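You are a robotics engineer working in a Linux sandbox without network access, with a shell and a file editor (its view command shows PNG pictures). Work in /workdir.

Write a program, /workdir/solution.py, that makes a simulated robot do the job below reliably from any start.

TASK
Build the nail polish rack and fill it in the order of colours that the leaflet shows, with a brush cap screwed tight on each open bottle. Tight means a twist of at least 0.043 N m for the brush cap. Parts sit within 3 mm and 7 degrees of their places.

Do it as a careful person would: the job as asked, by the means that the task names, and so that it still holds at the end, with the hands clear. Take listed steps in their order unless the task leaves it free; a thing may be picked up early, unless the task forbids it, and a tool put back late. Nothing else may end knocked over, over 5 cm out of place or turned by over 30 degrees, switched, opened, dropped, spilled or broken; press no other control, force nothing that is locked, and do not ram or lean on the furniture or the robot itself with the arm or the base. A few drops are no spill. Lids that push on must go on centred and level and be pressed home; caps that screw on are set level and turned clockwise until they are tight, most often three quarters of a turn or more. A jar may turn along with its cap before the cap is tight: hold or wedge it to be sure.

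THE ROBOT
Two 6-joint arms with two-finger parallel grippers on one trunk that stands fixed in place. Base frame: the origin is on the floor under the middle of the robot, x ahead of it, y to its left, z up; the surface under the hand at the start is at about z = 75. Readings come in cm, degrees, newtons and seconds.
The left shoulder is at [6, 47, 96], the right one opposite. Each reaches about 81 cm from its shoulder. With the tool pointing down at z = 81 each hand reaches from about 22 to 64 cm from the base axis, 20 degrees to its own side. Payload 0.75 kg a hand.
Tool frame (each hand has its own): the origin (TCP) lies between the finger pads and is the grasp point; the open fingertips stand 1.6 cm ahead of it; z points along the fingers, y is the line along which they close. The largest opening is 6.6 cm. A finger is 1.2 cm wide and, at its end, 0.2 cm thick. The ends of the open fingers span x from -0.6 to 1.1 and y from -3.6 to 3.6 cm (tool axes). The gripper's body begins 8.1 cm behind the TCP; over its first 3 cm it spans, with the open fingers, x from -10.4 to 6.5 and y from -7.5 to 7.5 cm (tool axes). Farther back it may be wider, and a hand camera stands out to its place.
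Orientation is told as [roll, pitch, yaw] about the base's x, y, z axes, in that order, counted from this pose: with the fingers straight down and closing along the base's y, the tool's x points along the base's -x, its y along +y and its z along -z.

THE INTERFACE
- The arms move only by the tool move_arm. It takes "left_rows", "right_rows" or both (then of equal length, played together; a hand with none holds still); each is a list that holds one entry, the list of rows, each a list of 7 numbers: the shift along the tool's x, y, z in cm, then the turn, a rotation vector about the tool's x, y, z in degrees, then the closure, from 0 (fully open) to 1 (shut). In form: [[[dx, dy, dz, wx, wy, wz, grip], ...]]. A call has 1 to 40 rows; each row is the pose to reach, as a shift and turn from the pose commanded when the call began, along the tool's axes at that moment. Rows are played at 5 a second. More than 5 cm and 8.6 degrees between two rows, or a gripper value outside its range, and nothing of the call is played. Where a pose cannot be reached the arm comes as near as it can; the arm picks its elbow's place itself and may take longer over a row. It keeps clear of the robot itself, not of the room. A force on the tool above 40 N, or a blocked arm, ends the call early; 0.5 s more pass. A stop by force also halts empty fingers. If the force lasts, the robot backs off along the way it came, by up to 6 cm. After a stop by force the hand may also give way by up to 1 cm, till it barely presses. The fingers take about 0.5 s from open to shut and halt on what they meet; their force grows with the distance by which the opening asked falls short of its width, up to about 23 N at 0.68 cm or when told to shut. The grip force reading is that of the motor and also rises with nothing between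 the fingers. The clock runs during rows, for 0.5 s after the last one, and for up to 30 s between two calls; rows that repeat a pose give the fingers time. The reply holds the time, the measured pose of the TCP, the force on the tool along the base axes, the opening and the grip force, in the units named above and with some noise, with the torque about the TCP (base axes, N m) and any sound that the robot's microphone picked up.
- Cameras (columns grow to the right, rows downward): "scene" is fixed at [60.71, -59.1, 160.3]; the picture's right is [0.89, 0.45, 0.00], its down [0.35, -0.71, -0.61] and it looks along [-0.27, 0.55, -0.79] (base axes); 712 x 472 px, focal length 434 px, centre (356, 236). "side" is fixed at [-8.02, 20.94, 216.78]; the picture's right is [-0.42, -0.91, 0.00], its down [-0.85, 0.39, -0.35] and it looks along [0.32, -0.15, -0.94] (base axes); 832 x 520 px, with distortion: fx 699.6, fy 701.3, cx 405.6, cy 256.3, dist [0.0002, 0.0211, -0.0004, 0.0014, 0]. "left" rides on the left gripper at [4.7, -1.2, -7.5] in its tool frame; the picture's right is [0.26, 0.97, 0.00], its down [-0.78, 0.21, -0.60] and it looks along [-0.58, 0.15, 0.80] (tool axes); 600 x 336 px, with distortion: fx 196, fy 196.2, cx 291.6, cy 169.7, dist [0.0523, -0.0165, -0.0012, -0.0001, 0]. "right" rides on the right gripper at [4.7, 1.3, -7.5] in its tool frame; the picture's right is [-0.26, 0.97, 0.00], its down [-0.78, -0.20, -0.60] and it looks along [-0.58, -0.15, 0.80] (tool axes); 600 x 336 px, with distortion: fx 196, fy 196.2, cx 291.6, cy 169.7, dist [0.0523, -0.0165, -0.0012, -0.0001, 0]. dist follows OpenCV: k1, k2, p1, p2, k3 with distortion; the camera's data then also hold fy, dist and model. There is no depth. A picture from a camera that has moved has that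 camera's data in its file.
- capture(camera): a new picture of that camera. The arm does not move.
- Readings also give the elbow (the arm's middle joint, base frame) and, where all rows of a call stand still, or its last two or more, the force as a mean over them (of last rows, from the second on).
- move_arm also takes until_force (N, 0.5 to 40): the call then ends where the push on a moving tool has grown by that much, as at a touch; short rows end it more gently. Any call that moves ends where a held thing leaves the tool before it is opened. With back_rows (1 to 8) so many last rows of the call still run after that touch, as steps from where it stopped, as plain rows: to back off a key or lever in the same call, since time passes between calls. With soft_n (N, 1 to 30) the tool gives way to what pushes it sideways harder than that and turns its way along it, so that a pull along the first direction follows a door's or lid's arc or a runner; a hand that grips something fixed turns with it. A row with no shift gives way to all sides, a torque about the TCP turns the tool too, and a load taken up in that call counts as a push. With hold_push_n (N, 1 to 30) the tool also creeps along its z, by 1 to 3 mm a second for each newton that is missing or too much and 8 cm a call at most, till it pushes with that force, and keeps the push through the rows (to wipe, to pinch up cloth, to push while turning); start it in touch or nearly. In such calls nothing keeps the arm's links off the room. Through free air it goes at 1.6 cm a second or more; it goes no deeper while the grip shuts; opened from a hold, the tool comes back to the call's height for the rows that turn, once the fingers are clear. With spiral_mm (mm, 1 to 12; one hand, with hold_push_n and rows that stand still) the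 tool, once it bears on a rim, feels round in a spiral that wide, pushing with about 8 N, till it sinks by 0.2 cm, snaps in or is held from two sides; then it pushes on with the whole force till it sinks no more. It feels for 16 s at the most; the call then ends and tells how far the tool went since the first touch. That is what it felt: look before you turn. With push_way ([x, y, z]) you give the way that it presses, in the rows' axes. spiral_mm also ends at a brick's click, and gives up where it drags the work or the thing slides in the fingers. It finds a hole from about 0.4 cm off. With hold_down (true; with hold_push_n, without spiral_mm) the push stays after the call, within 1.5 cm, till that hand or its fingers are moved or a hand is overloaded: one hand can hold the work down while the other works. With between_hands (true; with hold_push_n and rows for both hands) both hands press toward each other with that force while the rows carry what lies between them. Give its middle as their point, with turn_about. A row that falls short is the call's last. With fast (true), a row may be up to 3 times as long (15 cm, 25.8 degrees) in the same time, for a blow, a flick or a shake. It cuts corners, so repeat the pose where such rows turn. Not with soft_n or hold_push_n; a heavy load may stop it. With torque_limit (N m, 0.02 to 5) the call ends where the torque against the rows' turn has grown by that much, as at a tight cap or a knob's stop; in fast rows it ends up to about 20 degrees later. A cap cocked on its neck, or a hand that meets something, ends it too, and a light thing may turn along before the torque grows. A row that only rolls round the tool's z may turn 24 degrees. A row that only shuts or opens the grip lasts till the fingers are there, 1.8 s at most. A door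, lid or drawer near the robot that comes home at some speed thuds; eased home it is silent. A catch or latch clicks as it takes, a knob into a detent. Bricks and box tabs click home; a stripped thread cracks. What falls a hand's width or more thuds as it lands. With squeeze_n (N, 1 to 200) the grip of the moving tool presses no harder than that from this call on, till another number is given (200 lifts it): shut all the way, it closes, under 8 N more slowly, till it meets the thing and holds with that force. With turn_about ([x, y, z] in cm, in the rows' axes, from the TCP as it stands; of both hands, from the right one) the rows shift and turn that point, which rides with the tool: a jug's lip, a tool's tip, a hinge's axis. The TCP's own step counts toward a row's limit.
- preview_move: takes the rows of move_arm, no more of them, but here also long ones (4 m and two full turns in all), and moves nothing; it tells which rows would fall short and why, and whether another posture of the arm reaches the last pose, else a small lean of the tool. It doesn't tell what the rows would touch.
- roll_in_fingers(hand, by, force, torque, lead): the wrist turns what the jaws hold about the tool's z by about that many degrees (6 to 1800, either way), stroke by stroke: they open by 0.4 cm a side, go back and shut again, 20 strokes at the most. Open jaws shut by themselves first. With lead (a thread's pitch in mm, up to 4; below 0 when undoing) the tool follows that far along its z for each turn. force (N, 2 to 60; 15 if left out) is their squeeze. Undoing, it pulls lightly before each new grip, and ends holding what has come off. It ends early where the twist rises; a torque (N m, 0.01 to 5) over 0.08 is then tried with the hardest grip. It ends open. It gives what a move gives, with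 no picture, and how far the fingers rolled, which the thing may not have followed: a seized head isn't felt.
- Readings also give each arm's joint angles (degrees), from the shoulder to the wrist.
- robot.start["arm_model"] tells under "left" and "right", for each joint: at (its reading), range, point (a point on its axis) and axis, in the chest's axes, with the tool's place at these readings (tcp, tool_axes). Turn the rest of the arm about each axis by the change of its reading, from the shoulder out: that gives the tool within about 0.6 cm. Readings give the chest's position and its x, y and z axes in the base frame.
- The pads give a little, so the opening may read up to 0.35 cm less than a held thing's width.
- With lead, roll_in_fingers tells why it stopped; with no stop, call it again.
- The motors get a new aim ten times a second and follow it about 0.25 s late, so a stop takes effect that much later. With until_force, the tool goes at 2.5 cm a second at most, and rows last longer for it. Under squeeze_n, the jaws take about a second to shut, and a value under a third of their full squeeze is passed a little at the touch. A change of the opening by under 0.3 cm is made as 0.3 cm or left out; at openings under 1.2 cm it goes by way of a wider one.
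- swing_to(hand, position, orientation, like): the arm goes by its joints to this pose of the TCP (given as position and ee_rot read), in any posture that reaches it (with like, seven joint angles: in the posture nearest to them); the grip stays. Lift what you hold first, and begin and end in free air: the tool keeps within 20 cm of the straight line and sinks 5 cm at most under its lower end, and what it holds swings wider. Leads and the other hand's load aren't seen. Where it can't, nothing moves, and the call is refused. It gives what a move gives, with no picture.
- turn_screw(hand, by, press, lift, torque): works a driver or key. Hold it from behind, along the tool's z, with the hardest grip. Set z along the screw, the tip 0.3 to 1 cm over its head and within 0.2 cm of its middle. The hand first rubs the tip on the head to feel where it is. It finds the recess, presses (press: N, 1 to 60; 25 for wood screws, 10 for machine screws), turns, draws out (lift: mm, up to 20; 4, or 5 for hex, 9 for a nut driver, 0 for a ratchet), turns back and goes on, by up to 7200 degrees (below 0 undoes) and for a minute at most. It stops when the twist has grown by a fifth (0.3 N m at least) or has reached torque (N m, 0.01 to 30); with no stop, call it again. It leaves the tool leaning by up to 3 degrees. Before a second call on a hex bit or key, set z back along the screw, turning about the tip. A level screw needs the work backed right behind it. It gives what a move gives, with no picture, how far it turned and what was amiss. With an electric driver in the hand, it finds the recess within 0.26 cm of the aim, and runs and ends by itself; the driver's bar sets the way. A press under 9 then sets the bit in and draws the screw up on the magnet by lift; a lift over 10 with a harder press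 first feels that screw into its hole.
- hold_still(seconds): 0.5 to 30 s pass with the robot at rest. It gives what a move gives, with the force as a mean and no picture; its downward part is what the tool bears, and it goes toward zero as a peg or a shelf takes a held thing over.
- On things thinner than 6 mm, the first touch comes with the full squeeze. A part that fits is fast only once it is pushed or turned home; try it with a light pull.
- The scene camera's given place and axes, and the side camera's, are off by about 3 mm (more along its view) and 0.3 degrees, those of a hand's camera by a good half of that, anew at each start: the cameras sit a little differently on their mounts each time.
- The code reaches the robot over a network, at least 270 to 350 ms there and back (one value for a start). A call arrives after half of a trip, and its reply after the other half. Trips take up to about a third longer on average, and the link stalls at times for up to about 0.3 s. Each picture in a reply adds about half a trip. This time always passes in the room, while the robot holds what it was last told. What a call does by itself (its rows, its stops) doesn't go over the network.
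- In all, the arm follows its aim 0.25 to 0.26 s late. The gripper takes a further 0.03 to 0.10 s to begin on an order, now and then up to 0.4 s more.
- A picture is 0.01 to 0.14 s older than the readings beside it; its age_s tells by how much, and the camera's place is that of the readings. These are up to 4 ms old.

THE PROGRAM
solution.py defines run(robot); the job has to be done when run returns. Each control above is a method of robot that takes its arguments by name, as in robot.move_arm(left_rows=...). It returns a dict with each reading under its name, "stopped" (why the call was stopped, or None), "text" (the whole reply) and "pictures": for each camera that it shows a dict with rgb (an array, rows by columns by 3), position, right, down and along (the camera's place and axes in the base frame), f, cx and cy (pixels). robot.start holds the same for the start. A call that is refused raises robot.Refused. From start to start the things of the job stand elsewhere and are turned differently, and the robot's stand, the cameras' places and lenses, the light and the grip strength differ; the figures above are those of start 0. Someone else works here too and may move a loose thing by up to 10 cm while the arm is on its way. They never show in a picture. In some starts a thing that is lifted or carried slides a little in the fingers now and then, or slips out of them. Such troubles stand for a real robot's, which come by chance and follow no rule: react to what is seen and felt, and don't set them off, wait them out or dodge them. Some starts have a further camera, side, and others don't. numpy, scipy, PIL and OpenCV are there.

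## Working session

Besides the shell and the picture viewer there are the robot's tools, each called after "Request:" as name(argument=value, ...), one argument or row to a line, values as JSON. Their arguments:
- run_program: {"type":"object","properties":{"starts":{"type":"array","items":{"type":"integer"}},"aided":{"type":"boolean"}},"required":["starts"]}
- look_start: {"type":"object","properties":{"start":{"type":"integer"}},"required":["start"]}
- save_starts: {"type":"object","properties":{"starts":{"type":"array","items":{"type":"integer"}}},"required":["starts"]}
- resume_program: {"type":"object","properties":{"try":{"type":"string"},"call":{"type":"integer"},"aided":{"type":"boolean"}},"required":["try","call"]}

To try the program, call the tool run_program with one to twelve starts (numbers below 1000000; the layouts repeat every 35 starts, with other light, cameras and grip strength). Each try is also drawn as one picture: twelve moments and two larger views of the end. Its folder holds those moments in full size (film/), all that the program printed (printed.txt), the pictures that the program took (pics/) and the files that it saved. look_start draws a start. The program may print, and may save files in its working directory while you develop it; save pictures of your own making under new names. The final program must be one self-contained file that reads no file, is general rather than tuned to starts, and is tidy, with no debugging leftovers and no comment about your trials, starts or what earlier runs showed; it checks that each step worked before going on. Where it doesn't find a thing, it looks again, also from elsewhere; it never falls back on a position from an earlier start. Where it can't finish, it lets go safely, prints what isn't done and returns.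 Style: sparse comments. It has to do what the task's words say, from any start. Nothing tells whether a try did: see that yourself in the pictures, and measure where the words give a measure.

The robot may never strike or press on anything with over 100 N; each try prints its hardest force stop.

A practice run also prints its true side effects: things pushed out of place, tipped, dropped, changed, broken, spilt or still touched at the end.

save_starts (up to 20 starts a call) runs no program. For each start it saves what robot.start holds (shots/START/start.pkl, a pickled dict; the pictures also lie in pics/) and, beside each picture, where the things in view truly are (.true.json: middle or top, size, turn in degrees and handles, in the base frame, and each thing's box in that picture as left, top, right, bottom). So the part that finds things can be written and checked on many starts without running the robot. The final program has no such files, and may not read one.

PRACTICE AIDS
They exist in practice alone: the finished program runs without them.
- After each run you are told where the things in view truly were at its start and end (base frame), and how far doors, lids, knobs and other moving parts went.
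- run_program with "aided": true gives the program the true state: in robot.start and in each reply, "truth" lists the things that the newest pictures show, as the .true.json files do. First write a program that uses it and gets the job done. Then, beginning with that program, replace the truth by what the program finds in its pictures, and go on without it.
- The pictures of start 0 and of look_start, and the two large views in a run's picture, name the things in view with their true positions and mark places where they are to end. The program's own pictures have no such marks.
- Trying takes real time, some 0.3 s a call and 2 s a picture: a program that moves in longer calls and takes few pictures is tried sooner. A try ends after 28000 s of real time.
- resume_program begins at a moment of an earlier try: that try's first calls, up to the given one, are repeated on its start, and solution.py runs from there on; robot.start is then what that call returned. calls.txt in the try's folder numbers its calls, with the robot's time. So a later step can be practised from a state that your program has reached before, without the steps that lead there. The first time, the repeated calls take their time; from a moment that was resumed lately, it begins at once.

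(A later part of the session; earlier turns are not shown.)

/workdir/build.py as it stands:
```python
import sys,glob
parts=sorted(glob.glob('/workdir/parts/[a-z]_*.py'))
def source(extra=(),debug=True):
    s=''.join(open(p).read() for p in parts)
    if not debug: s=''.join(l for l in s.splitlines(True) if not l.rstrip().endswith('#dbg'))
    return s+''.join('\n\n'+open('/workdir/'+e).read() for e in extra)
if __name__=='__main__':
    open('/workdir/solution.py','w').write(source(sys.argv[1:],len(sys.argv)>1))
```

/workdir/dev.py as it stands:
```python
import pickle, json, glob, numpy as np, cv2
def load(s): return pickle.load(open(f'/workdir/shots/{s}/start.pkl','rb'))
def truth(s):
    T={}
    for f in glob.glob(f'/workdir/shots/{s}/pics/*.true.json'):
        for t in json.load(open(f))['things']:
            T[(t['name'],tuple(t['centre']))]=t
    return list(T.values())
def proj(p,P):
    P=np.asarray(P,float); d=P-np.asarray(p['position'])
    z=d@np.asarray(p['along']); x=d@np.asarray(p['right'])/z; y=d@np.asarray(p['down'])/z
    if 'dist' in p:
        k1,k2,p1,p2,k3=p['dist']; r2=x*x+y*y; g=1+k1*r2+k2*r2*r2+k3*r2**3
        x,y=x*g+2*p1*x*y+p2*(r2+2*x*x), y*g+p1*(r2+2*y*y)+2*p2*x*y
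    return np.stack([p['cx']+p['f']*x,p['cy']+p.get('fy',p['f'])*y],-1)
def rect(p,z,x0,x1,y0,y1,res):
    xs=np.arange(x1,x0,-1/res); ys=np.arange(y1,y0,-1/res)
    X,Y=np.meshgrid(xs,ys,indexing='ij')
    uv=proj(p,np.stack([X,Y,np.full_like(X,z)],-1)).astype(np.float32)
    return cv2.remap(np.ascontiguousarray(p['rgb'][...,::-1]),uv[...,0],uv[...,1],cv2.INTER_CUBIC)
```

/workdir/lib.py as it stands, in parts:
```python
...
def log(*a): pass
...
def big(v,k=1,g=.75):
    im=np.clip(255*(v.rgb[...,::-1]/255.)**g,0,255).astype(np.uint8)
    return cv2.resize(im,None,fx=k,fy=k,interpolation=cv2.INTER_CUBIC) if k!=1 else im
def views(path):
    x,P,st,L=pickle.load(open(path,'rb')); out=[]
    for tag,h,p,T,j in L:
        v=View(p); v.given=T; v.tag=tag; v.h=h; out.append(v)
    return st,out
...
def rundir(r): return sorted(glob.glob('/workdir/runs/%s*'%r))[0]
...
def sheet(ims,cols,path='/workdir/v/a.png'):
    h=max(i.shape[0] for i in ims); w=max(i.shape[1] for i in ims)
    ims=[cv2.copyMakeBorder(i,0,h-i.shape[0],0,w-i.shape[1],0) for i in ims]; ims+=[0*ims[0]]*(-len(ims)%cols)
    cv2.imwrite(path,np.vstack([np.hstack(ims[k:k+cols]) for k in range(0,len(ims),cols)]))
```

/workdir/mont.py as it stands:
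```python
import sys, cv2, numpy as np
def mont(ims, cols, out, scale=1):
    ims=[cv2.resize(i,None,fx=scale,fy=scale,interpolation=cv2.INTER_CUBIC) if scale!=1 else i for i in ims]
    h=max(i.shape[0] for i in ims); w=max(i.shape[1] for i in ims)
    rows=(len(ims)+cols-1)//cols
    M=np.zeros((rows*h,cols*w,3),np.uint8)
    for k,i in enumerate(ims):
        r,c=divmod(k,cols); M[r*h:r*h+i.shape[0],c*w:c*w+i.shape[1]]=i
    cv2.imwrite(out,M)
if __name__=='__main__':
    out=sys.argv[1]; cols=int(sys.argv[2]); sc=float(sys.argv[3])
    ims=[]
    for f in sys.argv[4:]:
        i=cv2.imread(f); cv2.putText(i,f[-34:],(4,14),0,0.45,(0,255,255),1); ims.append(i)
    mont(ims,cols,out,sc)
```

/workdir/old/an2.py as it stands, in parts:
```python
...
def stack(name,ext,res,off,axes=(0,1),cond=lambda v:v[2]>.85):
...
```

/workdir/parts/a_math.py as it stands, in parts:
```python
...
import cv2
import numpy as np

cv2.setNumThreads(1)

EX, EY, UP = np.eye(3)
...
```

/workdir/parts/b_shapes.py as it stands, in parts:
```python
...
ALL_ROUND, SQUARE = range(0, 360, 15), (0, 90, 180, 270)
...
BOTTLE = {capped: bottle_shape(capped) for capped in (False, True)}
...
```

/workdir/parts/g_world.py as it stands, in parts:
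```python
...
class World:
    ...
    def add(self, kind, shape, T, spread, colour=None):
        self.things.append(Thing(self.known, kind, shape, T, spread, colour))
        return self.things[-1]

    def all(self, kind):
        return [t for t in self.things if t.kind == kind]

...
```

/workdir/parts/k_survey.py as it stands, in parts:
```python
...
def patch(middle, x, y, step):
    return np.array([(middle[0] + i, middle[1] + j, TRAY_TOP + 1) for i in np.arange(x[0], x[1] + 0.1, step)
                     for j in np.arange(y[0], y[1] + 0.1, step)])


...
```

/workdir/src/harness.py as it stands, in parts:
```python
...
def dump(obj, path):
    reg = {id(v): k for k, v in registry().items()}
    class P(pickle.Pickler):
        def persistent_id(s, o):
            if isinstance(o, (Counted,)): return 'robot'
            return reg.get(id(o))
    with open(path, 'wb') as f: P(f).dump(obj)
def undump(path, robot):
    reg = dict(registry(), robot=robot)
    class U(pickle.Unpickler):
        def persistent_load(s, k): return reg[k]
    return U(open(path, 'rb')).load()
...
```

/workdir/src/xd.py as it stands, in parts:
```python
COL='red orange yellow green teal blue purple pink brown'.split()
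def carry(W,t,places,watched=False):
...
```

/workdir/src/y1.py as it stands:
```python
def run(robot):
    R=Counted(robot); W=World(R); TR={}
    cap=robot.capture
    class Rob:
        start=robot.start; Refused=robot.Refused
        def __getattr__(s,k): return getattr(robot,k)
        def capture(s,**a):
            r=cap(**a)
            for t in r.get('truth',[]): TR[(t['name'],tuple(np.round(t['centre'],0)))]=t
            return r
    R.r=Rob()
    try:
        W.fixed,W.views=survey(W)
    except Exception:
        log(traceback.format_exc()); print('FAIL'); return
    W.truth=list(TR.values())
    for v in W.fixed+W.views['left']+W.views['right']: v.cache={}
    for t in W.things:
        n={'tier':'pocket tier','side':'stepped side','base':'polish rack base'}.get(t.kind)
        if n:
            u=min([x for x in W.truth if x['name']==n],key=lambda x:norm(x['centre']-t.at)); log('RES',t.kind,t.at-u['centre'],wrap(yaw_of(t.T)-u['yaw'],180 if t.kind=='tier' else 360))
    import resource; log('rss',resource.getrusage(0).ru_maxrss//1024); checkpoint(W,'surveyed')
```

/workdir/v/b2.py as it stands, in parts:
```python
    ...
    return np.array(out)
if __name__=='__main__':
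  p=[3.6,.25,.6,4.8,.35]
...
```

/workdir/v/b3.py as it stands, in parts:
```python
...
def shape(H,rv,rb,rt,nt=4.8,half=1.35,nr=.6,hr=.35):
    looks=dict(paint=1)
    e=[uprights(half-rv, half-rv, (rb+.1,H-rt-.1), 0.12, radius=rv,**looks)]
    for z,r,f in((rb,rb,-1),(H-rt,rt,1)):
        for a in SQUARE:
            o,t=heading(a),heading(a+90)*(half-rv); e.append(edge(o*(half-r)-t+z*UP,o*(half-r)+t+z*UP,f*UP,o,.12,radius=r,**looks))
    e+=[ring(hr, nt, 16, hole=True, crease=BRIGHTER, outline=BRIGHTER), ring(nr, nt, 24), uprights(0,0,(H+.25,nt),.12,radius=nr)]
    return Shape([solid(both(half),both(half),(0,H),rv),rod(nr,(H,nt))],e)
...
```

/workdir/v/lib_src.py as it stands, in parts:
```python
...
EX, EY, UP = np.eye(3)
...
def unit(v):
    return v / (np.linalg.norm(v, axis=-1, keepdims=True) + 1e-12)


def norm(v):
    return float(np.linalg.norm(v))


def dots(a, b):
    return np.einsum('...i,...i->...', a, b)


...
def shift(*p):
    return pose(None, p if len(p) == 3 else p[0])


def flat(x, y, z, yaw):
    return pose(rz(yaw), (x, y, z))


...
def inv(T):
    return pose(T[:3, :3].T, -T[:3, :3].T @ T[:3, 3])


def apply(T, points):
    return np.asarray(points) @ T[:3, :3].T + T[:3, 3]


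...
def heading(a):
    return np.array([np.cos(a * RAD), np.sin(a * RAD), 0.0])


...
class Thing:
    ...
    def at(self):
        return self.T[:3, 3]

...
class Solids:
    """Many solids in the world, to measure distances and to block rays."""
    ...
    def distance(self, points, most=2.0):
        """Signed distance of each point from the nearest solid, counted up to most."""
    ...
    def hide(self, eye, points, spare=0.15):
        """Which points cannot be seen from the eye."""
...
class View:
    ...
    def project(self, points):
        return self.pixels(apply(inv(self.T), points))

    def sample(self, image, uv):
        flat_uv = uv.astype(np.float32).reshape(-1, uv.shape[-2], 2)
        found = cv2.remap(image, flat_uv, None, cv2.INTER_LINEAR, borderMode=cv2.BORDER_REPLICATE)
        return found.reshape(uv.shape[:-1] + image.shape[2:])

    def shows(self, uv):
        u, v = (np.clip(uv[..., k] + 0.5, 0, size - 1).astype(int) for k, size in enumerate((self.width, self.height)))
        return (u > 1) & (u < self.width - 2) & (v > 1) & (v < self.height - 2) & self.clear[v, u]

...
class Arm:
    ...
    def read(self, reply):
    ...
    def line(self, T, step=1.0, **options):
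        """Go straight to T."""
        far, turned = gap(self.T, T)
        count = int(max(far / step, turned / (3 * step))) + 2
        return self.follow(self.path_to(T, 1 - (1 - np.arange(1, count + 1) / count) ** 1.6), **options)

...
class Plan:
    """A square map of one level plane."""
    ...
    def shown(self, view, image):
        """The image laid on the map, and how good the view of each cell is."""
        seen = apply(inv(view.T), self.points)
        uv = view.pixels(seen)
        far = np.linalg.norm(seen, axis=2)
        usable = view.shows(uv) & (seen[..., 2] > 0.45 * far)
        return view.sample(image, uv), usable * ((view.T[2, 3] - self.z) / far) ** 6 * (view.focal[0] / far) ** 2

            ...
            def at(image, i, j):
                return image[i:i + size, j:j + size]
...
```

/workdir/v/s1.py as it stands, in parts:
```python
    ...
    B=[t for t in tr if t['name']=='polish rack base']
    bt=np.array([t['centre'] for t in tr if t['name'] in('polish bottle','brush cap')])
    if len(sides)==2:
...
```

```bash
cd /workdir; cat runs/038_*/log.txt | grep -E "rss" | tr '\n' ' '; for d in runs/038_*; do echo -n "${d##*start}: "; grep -E "RES base" $d/log.txt | tr -d '\n'; echo " tiers $(grep -c 'RES tier' $d/log.txt) NO $(grep -c ' NO' $d/log.txt) $(grep leaflet $d/log.txt)"; done | sed 's/  */ /g'; cat >> lib.py <<'E'
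def world(r):
    f=sorted(glob.glob(rundir(r)+'/ck_*'))[-1]; W=undump(f,None); return W
def surveyed(run='038'):
    for d in sorted(glob.glob('/workdir/runs/%s_*'%run),key=lambda d:int(d.split('start')[1])):
        W=undump(sorted(glob.glob(d+'/ck_*'))[-1],None); W.number=int(d.split('start')[1]); yield W
E
cat > v/s5.py <<'E'
from lib import *
ims=[]
for W in surveyed():
    tr=W.all('tray'); mid=(tr[0].at+tr[1].at)/2; V=W.views['right']
    plan=Plan(mid+(4,-30,0),30,75.8,1/7); I=[];G=[]
    for v in V:
        im,g=plan.shown(v,v.image); I.append(im); G.append(g)
    I=np.array(I);G=np.array(G); best=np.argsort(-G,0)[:5]; I5=np.take_along_axis(I,best[...,None],0); G5=np.take_along_axis(G,best,0)
    I5[G5==0]=np.nan; med=np.nan_to_num(np.nanmedian(I5,0))
    im=np.ascontiguousarray((255*(med/255)**.8).astype(np.uint8)[::-1,::-1,::-1]); cv2.putText(im,str(W.number),(5,20),0,.7,(0,0,255),2); ims.append(im)
sheet(ims,4)
E
./py v/s5.py 2>/dev/null
```

```text
rss 210 rss 212 rss 207 rss 211 rss 209 rss 210 rss 212 rss 211 rss 211 rss 212 rss 210 rss 212 0: RES base [0.07 0.02 0.06] -0.04 tiers 3 NO 1 leaflet b9.7 n763 s0.81 x77 NO
10: RES base [-0.07 0.17 0.05] 0.15 tiers 3 NO 2 leaflet b10.2 n804 s0.87 x83 NO
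11: RES base [-0.13 -0.4 0.06] -0.43 tiers 3 NO 1 leaflet b11.9 n706 s0.87 x58 NO
13: RES base [-0.06 -0.01 0.07] 0.30 tiers 3 NO 8 leaflet b11.2 n748 s0.85 x64 NO
15: RES base [-0.05 -0.37 0.05] -0.19 tiers 3 NO 1 leaflet b11.0 n606 s0.83 x72 NO
16: RES base [-0.01 0.01 0.05] 0.17 tiers 3 NO 1 leaflet b10.1 n625 s0.84 x59 NO
2: RES base [-0.01 -0.61 0.06] 0.10 tiers 3 NO 1 leaflet b12.1 n734 s0.83 x50 NO
22: RES base [-0.33 -0.32 0.05] 0.16 tiers 3 NO 3 leaflet b10.8 n821 s0.89 x112 NO
26: RES base [0.03 0. 0.06] 0.41 tiers 3 NO 1 leaflet b10.4 n735 s0.81 x107 NO
4: RES base [ 0.13 -0.2 0.05] -0.58 tiers 3 NO 3 leaflet b10.3 n762 s0.89 x95 NO
6: RES base [-0.2 -0.09 0.05] 0.04 tiers 3 NO 1 leaflet b10.5 n638 s0.88 x80 NO
7: RES base [-0.25 -0.03 0.05] -0.04 tiers 3 NO 2 leaflet b10.0 n772 s0.83 x109 NO
```

View /workdir/v/a.png

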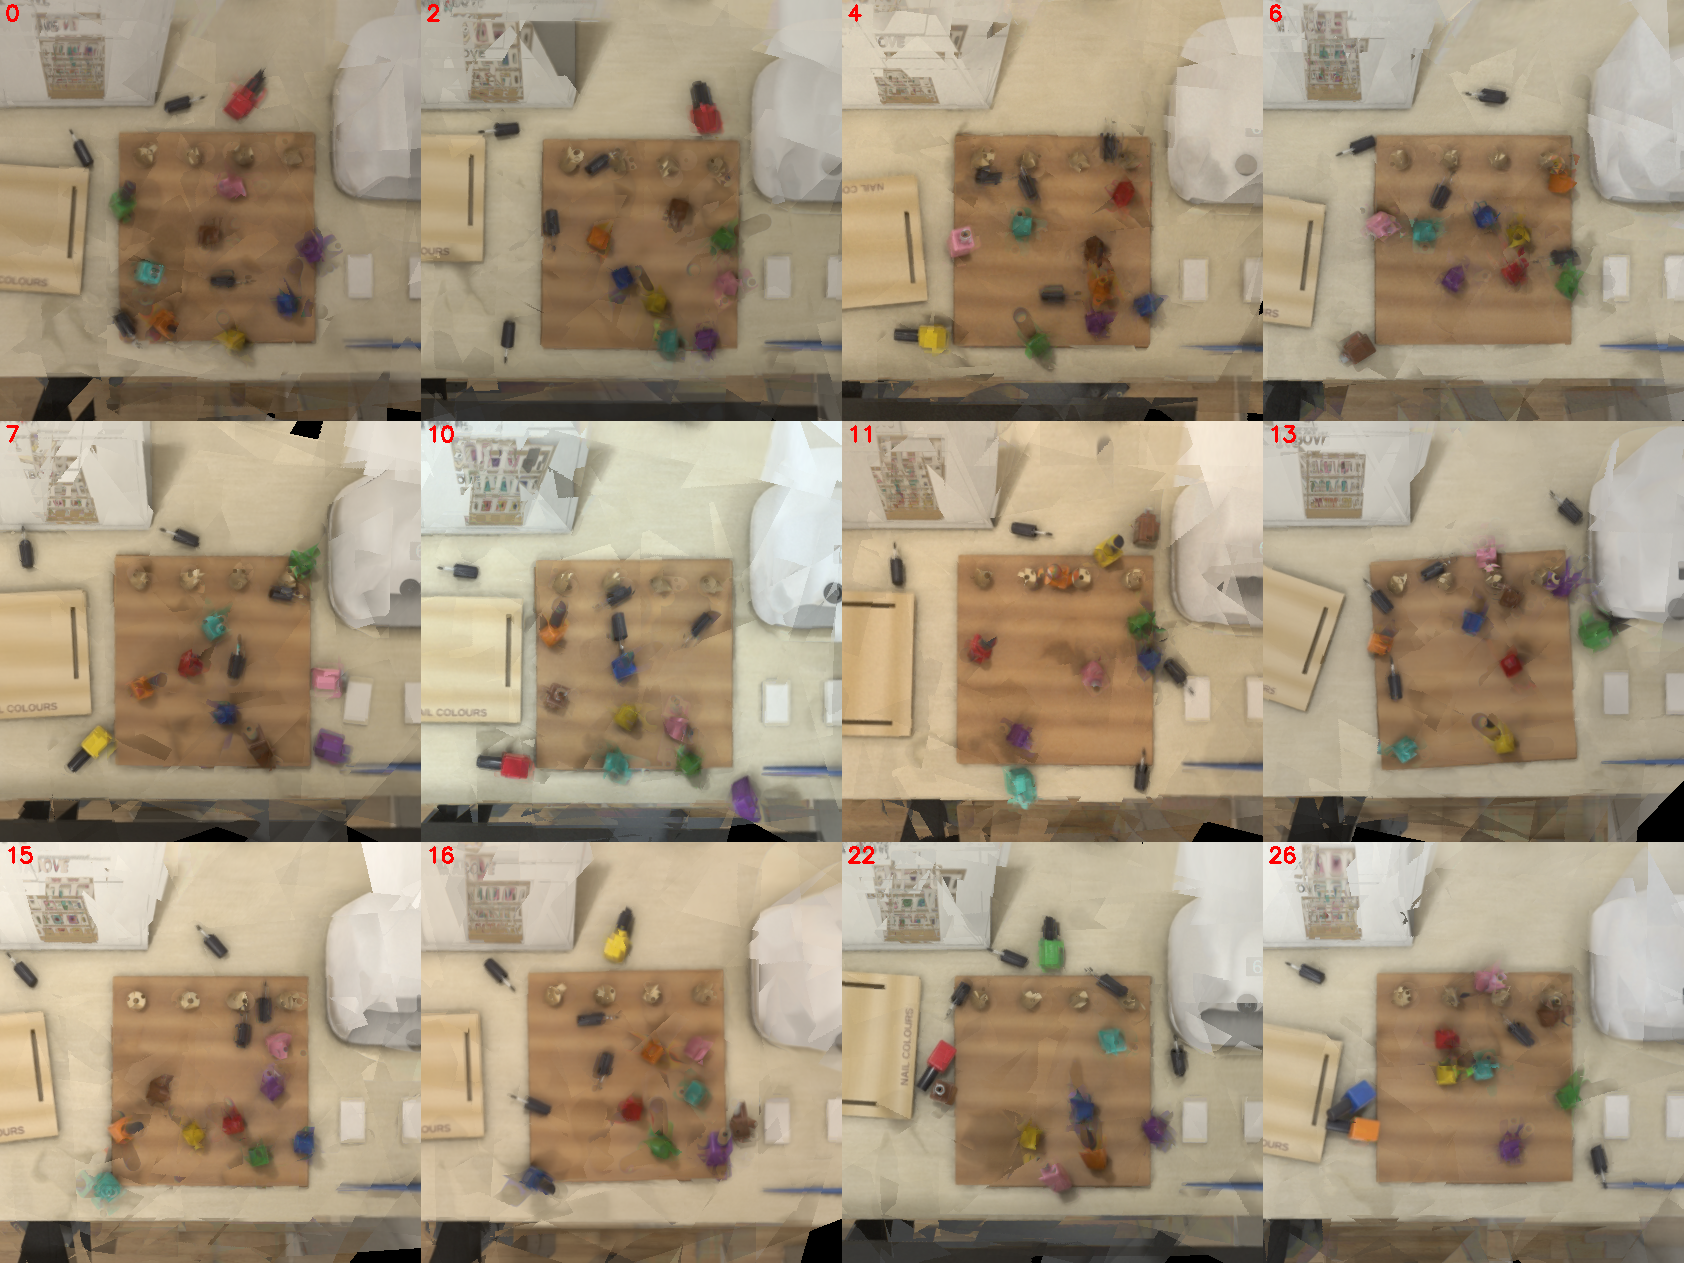

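```bash
cd /workdir; cat > v/s6.py <<'E'
from lib import *
COL='red orange yellow green teal blue purple pink brown'.split()
def white(W,views):
    tr=W.all('tray'); mid=(tr[0].at+tr[1].at)/2; P=patch(mid,(-18,17),(-45,45),1.5)-(0,0,1.6)
    S=Solids([(t.T,t.shape.solids) for t in W.things]); P=P[S.distance(P)>1.5]; out=[]
    for v in views:
        uv=v.project(P); s=apply(inv(v.T),P); ok=v.shows(uv)&(s[:,2]>.55*np.linalg.norm(s,axis=1))&~S.hide(v.T[:3,3],P)
        out.append(v.sample(v.image,uv[None])[0][ok])
    return np.median(np.vstack(out),0)
def true_bottles(W):
    out={}
    base=W.all('base')[0]; B=[t for t in W.truth if t['name']=='polish rack base'][0]; off=(base.at-B['centre'])*(1,1,0)
    return [dict(t,centre=np.array(t['centre'])+off) for t in W.truth if t['name']=='polish bottle']
if __name__=='__main__':
  D=[]; BG=[]
  for W in surveyed():
    V=W.views['right']; w=white(W,V); wl=white(W,W.views['left']); L=true_bottles(W); print(W.number,w,wl,len(L))
    Ts=[]
    for t in L:
        capped=max(t['size'])>6; h=7.1 if capped else 4.8
        Ts.append(flat(*t['centre'],t['yaw'])@shift(0,0,-h/2) if t['tilt']<2 else None)
    S=Solids([(t.T,t.shape.solids) for t in W.things]+[(T,BOTTLE[max(t['size'])>6].solids) for T,t in zip(Ts,L) if T is not None])
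    for T,t in zip(Ts,L):
        if T is None: continue
        P=[];N=[]
        for a in SQUARE:
            for u in(-.5,0,.5):
                for z in(.9,1.7,2.6): P.append(heading(a)*1.35+heading(a+90)*u+z*UP);N.append(heading(a))
        P=apply(T,P);N=np.array(N)@T[:3,:3].T; cs=[]
        for v in V:
            uv=v.project(P); s=apply(inv(v.T),P); ok=v.shows(uv)&(s[:,2]>.55*np.linalg.norm(s,axis=1))&~S.hide(v.T[:3,3],P)&(dots(unit(v.T[:3,3]-P),N)>.35)&(np.linalg.norm(s,axis=1)<45)
            cs.append(v.sample(v.image,uv[None])[0][ok])
        D.append((W.number,max(t['size'])>6,np.vstack(cs)/w))
    tr=W.all('tray')[1]; P=apply(tr.T,patch((0,0),(-14,14),(-13,13),.7)*(1,1,0)); P=P[np.min([np.linalg.norm((P-t['centre'])[:,:2],axis=1) for t in L],0)>2.3]
    for v in V:
        uv=v.project(P); s=apply(inv(v.T),P); ok=v.shows(uv)&(s[:,2]>.55*np.linalg.norm(s,axis=1))&~S.hide(v.T[:3,3],P)&(np.linalg.norm(s,axis=1)<45)
        BG.append(v.sample(v.image,uv[None])[0][ok]/w)
  pickle.dump((D,np.vstack(BG)),open('v/col.pkl','wb'))
  im=np.full((800,1600,3),60,np.uint8)
  def plot(c,n):
    c=c[np.random.permutation(len(c))[:n]]; l=np.log(c+.08)
    u=l[:,0]-l[:,1]; v=l[:,1]-l[:,2]; L=l.mean(1)
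    for i in range(len(c)):
        col=tuple(int(x) for x in np.clip(c[i,::-1]*220,0,255))
        cv2.circle(im,(int(400+u[i]*260),int(400-v[i]*260)),1,col,-1)
        if u[i]>.05 and v[i]>-.4: cv2.circle(im,(int(850+u[i]*500),int(50-L[i]*400)),1,col,-1)
  plot(np.vstack(BG),4000)
  for n,c,x in D: plot(x,120)
  cv2.line(im,(400,0),(400,800),(0,0,0)); cv2.line(im,(0,400),(800,400),(0,0,0)); cv2.imwrite('v/a.png',im)
E
./py v/s6.py
```

```text
0 [154.4  138.06 110.04] [152.89 137.65 112.7 ] 9
2 [161.44 148.3  118.93] [203.42 169.22 127.18] 9
4 [187.11 165.31 127.31] [196.78 171.89 129.42] 9
6 [180.7  168.84 141.3 ] [207.23 184.91 149.13] 9
7 [183.87 165.78 131.78] [191.41 177.84 142.04] 9
10 [211.67 209.77 180.24] [213.25 193.08 158.23] 9
11 [205.27 178.76 137.73] [196.45 172.62 133.05] 9
13 [176.78 164.08 137.34] [193.99 180.43 148.08] 9
15 [213.59 193.03 156.43] [178.74 158.81 126.11] 9
16 [203.29 180.75 145.12] [189.72 171.79 135.95] 9
22 [184.19 171.58 140.79] [172.95 165.04 135.37] 9
26 [187.32 176.46 149.87] [190.15 175.3  146.4 ] 9
```

View /workdir/v/a.png

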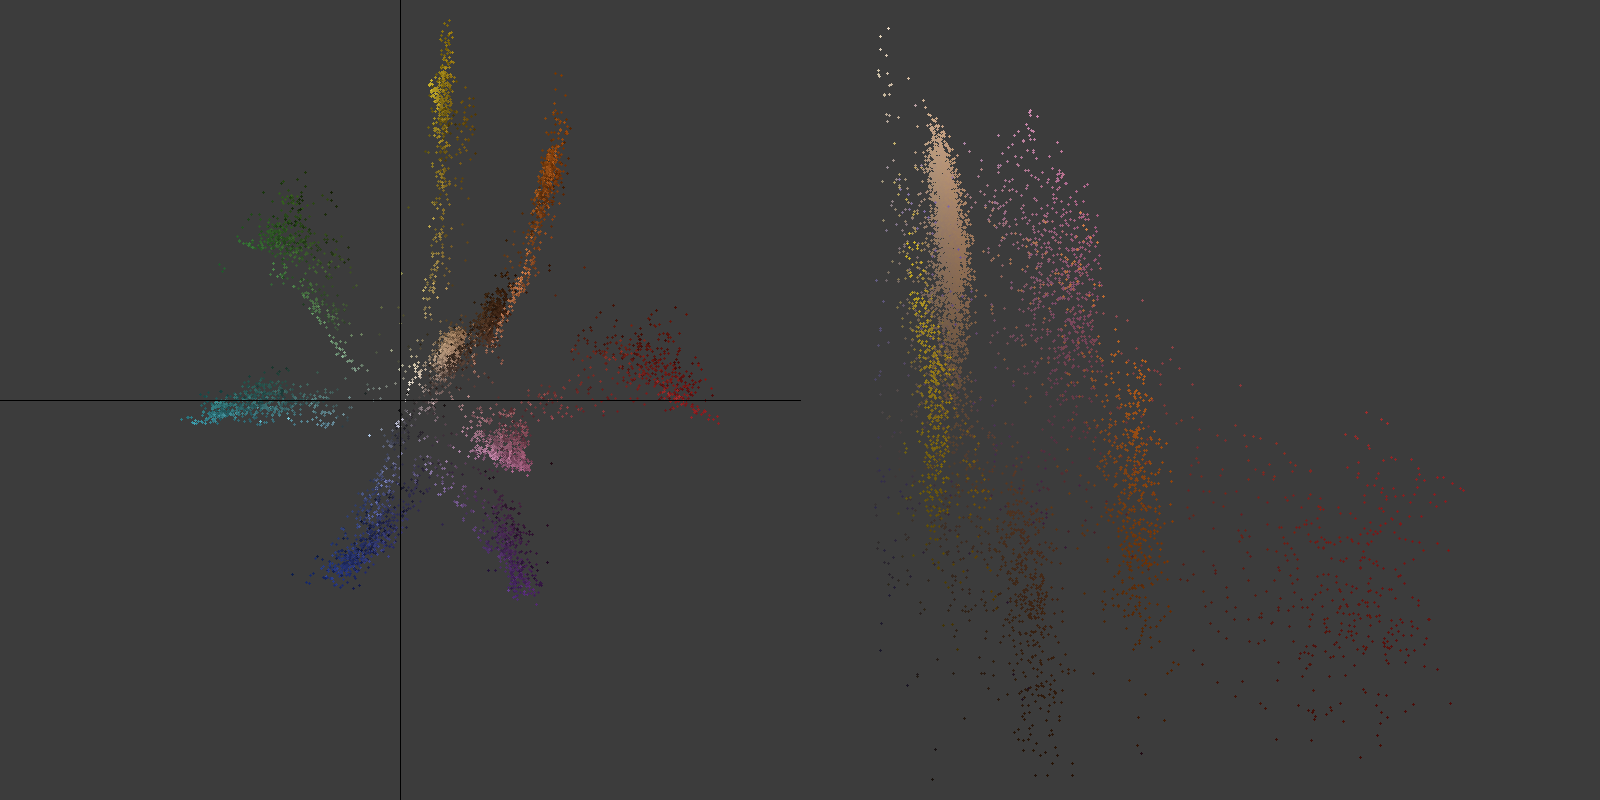

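```bash
cd /workdir; cat > v/s7.py <<'E'
from lib import *
D,BG=pickle.load(open('v/col.pkl','rb'))
C=dict(red=(.95,.12),orange=(.55,.8),yellow=(.16,1.1),green=(-.42,.6),teal=(-.55,0),blue=(-.15,-.55),purple=(.42,-.55),pink=(.38,-.18),brown=(.35,.33))
S={k:[] for k in C}
for n,c,x in D:
    if len(x)<5: continue
    l=np.log(x+.08); m=np.median(np.c_[l[:,0]-l[:,1],l[:,1]-l[:,2]],0); k=min(C,key=lambda k:norm(m-C[k])); S[k].append(x)
for k in list(C)+['tray']:
    x=np.vstack(S[k]) if k in S else BG; l=np.log(x+.08); sat=l.max(1)-l.min(1); y=x[sat>np.percentile(sat,35)] if k in S else x
    g=y.max(1); ratio=np.median(y/g[:,None],0); print(k,len(S.get(k,[])),'ratio',ratio,'max pct',np.percentile(x.max(1),[2,10,50,90,98]))
E
./py v/s7.py; cat > v/s8.py <<'E'
from lib import *
sys.path.insert(0,'v'); from s6 import white
W=world('038_start22'); V=W.views['right']; w=white(W,V); print(w)
sheet([big(V[i],2,1)[:500] for i in (int(a) for a in sys.argv[1:])],1)
E
./py v/s8.py 9 13
```

```text
red 8 ratio [1.   0.25 0.21] max pct [0.3  0.35 0.46 0.63 0.71]
orange 10 ratio [1.   0.5  0.12] max pct [0.36 0.41 0.57 0.75 0.84]
yellow 9 ratio [1.   0.82 0.16] max pct [0.35 0.42 0.57 0.74 0.85]
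green 10 ratio [0.56 1.   0.43] max pct [0.2  0.28 0.38 0.54 0.71]
teal 10 ratio [0.43 0.96 1.  ] max pct [0.29 0.34 0.47 0.62 0.71]
blue 11 ratio [0.39 0.48 1.  ] max pct [0.23 0.3  0.44 0.58 0.69]
purple 9 ratio [0.79 0.44 1.  ] max pct [0.19 0.25 0.36 0.5  0.68]
pink 11 ratio [1.   0.59 0.77] max pct [0.32 0.44 0.61 0.77 0.87]
brown 10 ratio [1.   0.6  0.35] max pct [0.18 0.22 0.3  0.5  0.78]
tray 0 ratio [1.   0.8  0.64] max pct [0.31 0.5  0.69 0.8  0.87]
[184.19 171.58 140.79]
```

View /workdir/v/a.png

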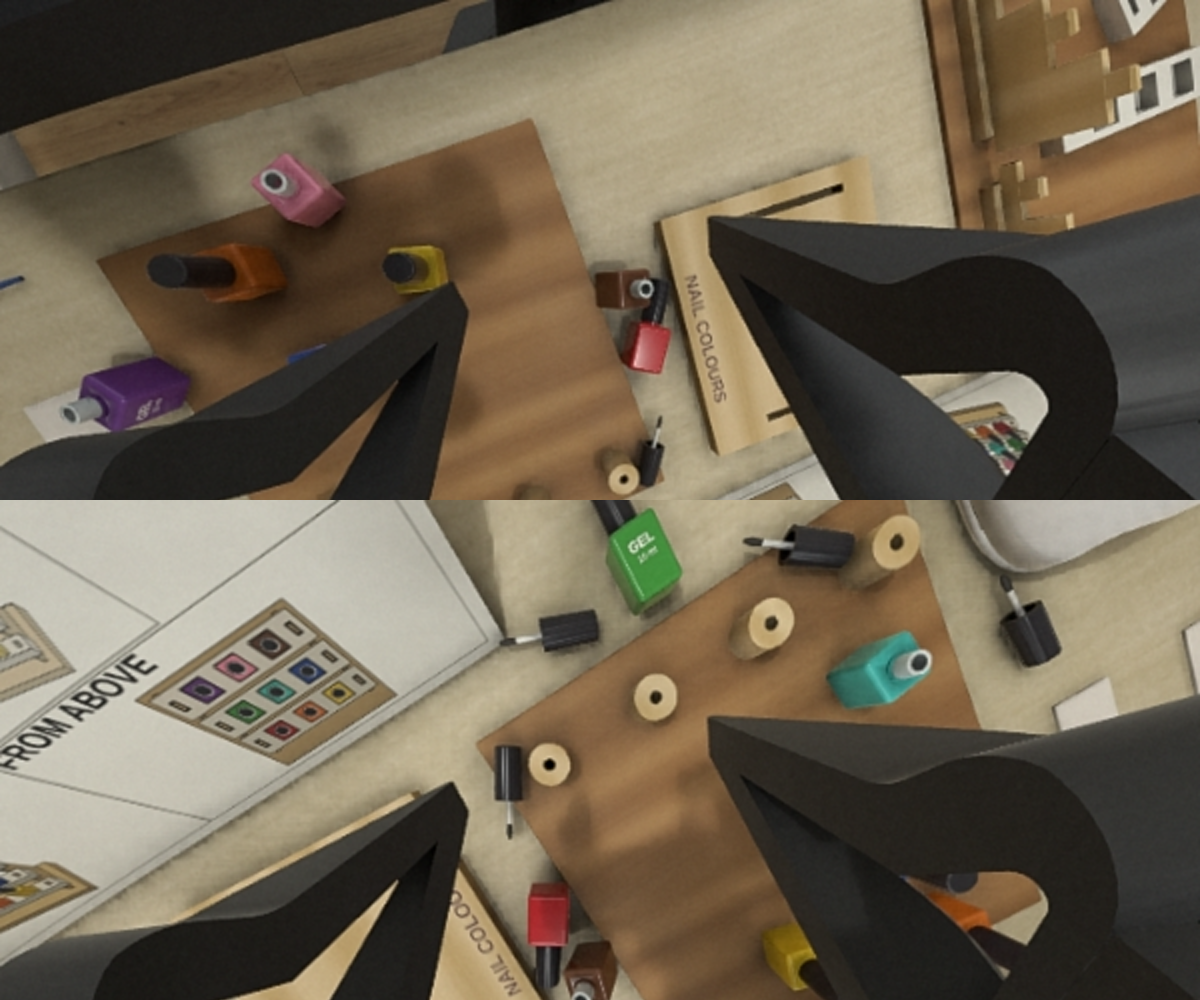

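```bash
cd /workdir; cat > parts/d_palette.py <<'E'


# ---------------------------------------------------------------- colours

# Each colour as a share of the table's, and between which brightnesses it shows.
TINTS = {'red': (1, 0.25, 0.24, 0.26, 1.05), 'orange': (1, 0.53, 0.14, 0.33, 1.25), 'yellow': (1, 0.87, 0.18, 0.33, 1.3),
         'green': (0.47, 1, 0.47, 0.2, 1.0), 'teal': (0.36, 0.9, 1, 0.28, 1.25), 'blue': (0.29, 0.44, 1, 0.22, 1.1),
         'purple': (0.69, 0.39, 1, 0.19, 0.95), 'pink': (1, 0.62, 0.86, 0.34, 1.3), 'brown': (1, 0.62, 0.43, 0.16, 0.6),
         'black': (0.8, 0.84, 1, 0.08, 0.42), 'white': (0.8, 0.86, 1, 0.55, 1.7),
         'table': (1, 1, 1, 0.42, 1.3), 'tray': (1, 0.81, 0.66, 0.38, 0.95), 'wood': (1, 0.93, 0.82, 0.5, 1.3)}
TONE = {name: k for k, name in enumerate(TINTS)}
PAINTS, GROUND = list(TINTS)[:9], [TONE['table'], TONE['tray'], TONE['wood']]
TONE_LOW, TONE_CELL, TONE_CELLS = np.array([-1.3, -1.3, -2.6]), np.array([0.04, 0.04, 0.1]), (74, 80, 34)


def tone_cell(shares):
    """Cell of a colour in the space of two hues and brightness."""
    r, g, b = np.moveaxis(np.log(shares + 0.08), -1, 0)
    cell = ((np.stack([r - g, g - b, (r + g + b) / 3], -1) - TONE_LOW) / TONE_CELL).astype(np.int32)
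    return np.ravel_multi_index(np.moveaxis(cell, -1, 0), TONE_CELLS, mode='clip').astype(np.int32)


def palette():
    """For each cell, how likely it is each of the colours, in shade, gloss and warm reflected light."""
    table = []
    for name, (*tint, dim, bright) in TINTS.items():
        count = np.zeros(np.prod(TONE_CELLS), np.float32)
        light = np.geomspace(dim, bright, 40)[:, None]
        glosses = ((0, 1), (0.006, 0.6), (0.015, 0.4), (0.03, 0.25), (0.06, 0.15), (0.1, 0.08)) if name in PAINTS else ((0, 3),)
        for (gloss, weight), warmth in itertools.product(glosses, np.linspace(0, 1, 6)):
            warm = 1 - warmth * np.array([0, 0.1, 0.22]) * np.interp(light, (dim, bright), (1, 0.1))
            np.add.at(count, tone_cell(((light * tint * warm) ** 2.2 + gloss * np.array([0.7, 0.8, 1])) ** (1 / 2.2)), weight)
        table.append(gaussian_filter(count.reshape(TONE_CELLS), (1.1, 1.1, 1) if TONE[name] >= 9 else (1.5, 2, 1)).ravel())
    table = np.array(table).T
    return table / (table.sum(1, keepdims=True) + 0.002)


PALETTE = palette()
E
python3 - <<'E'
p='/workdir/parts/a_math.py'; s=open(p).read()
s=s.replace("import numpy as np\n","import numpy as np\nfrom scipy.ndimage import gaussian_filter\nfrom scipy.optimize import linear_sum_assignment\n")
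open(p,'w').write(s)
E
cat > v/s8.py <<'E'
from lib import *
sys.path.insert(0,'v'); from s6 import white
SH=np.array([(0,0,255),(0,128,255),(0,255,255),(0,200,0),(200,200,0),(255,60,0),(200,0,160),(200,150,255),(20,50,130),(0,0,0),(255,255,255),(150,170,170),(110,130,150),(140,165,185)])
ims=[]
for a in sys.argv[1:]:
    n,i=a.split(':'); W=world('038_start'+n); V=W.views['right']; w=white(W,V); v=V[int(i)]
    P=PALETTE[tone_cell(v.image/w)]; im=P@SH+(1-P.sum(2,keepdims=True))*np.array([128,255,128]); im[~v.clear]=im[~v.clear]*.3+60
    ims+=[big(v,1.4,.8)[:360],cv2.resize(im.astype(np.uint8),None,fx=1.4,fy=1.4)[:360]]
sheet(ims,2)
E
time ./py v/s8.py 22:9 22:13 10:10 0:11
```

```text
real	0m1.675s
user	0m1.532s
sys	0m0.213s
```

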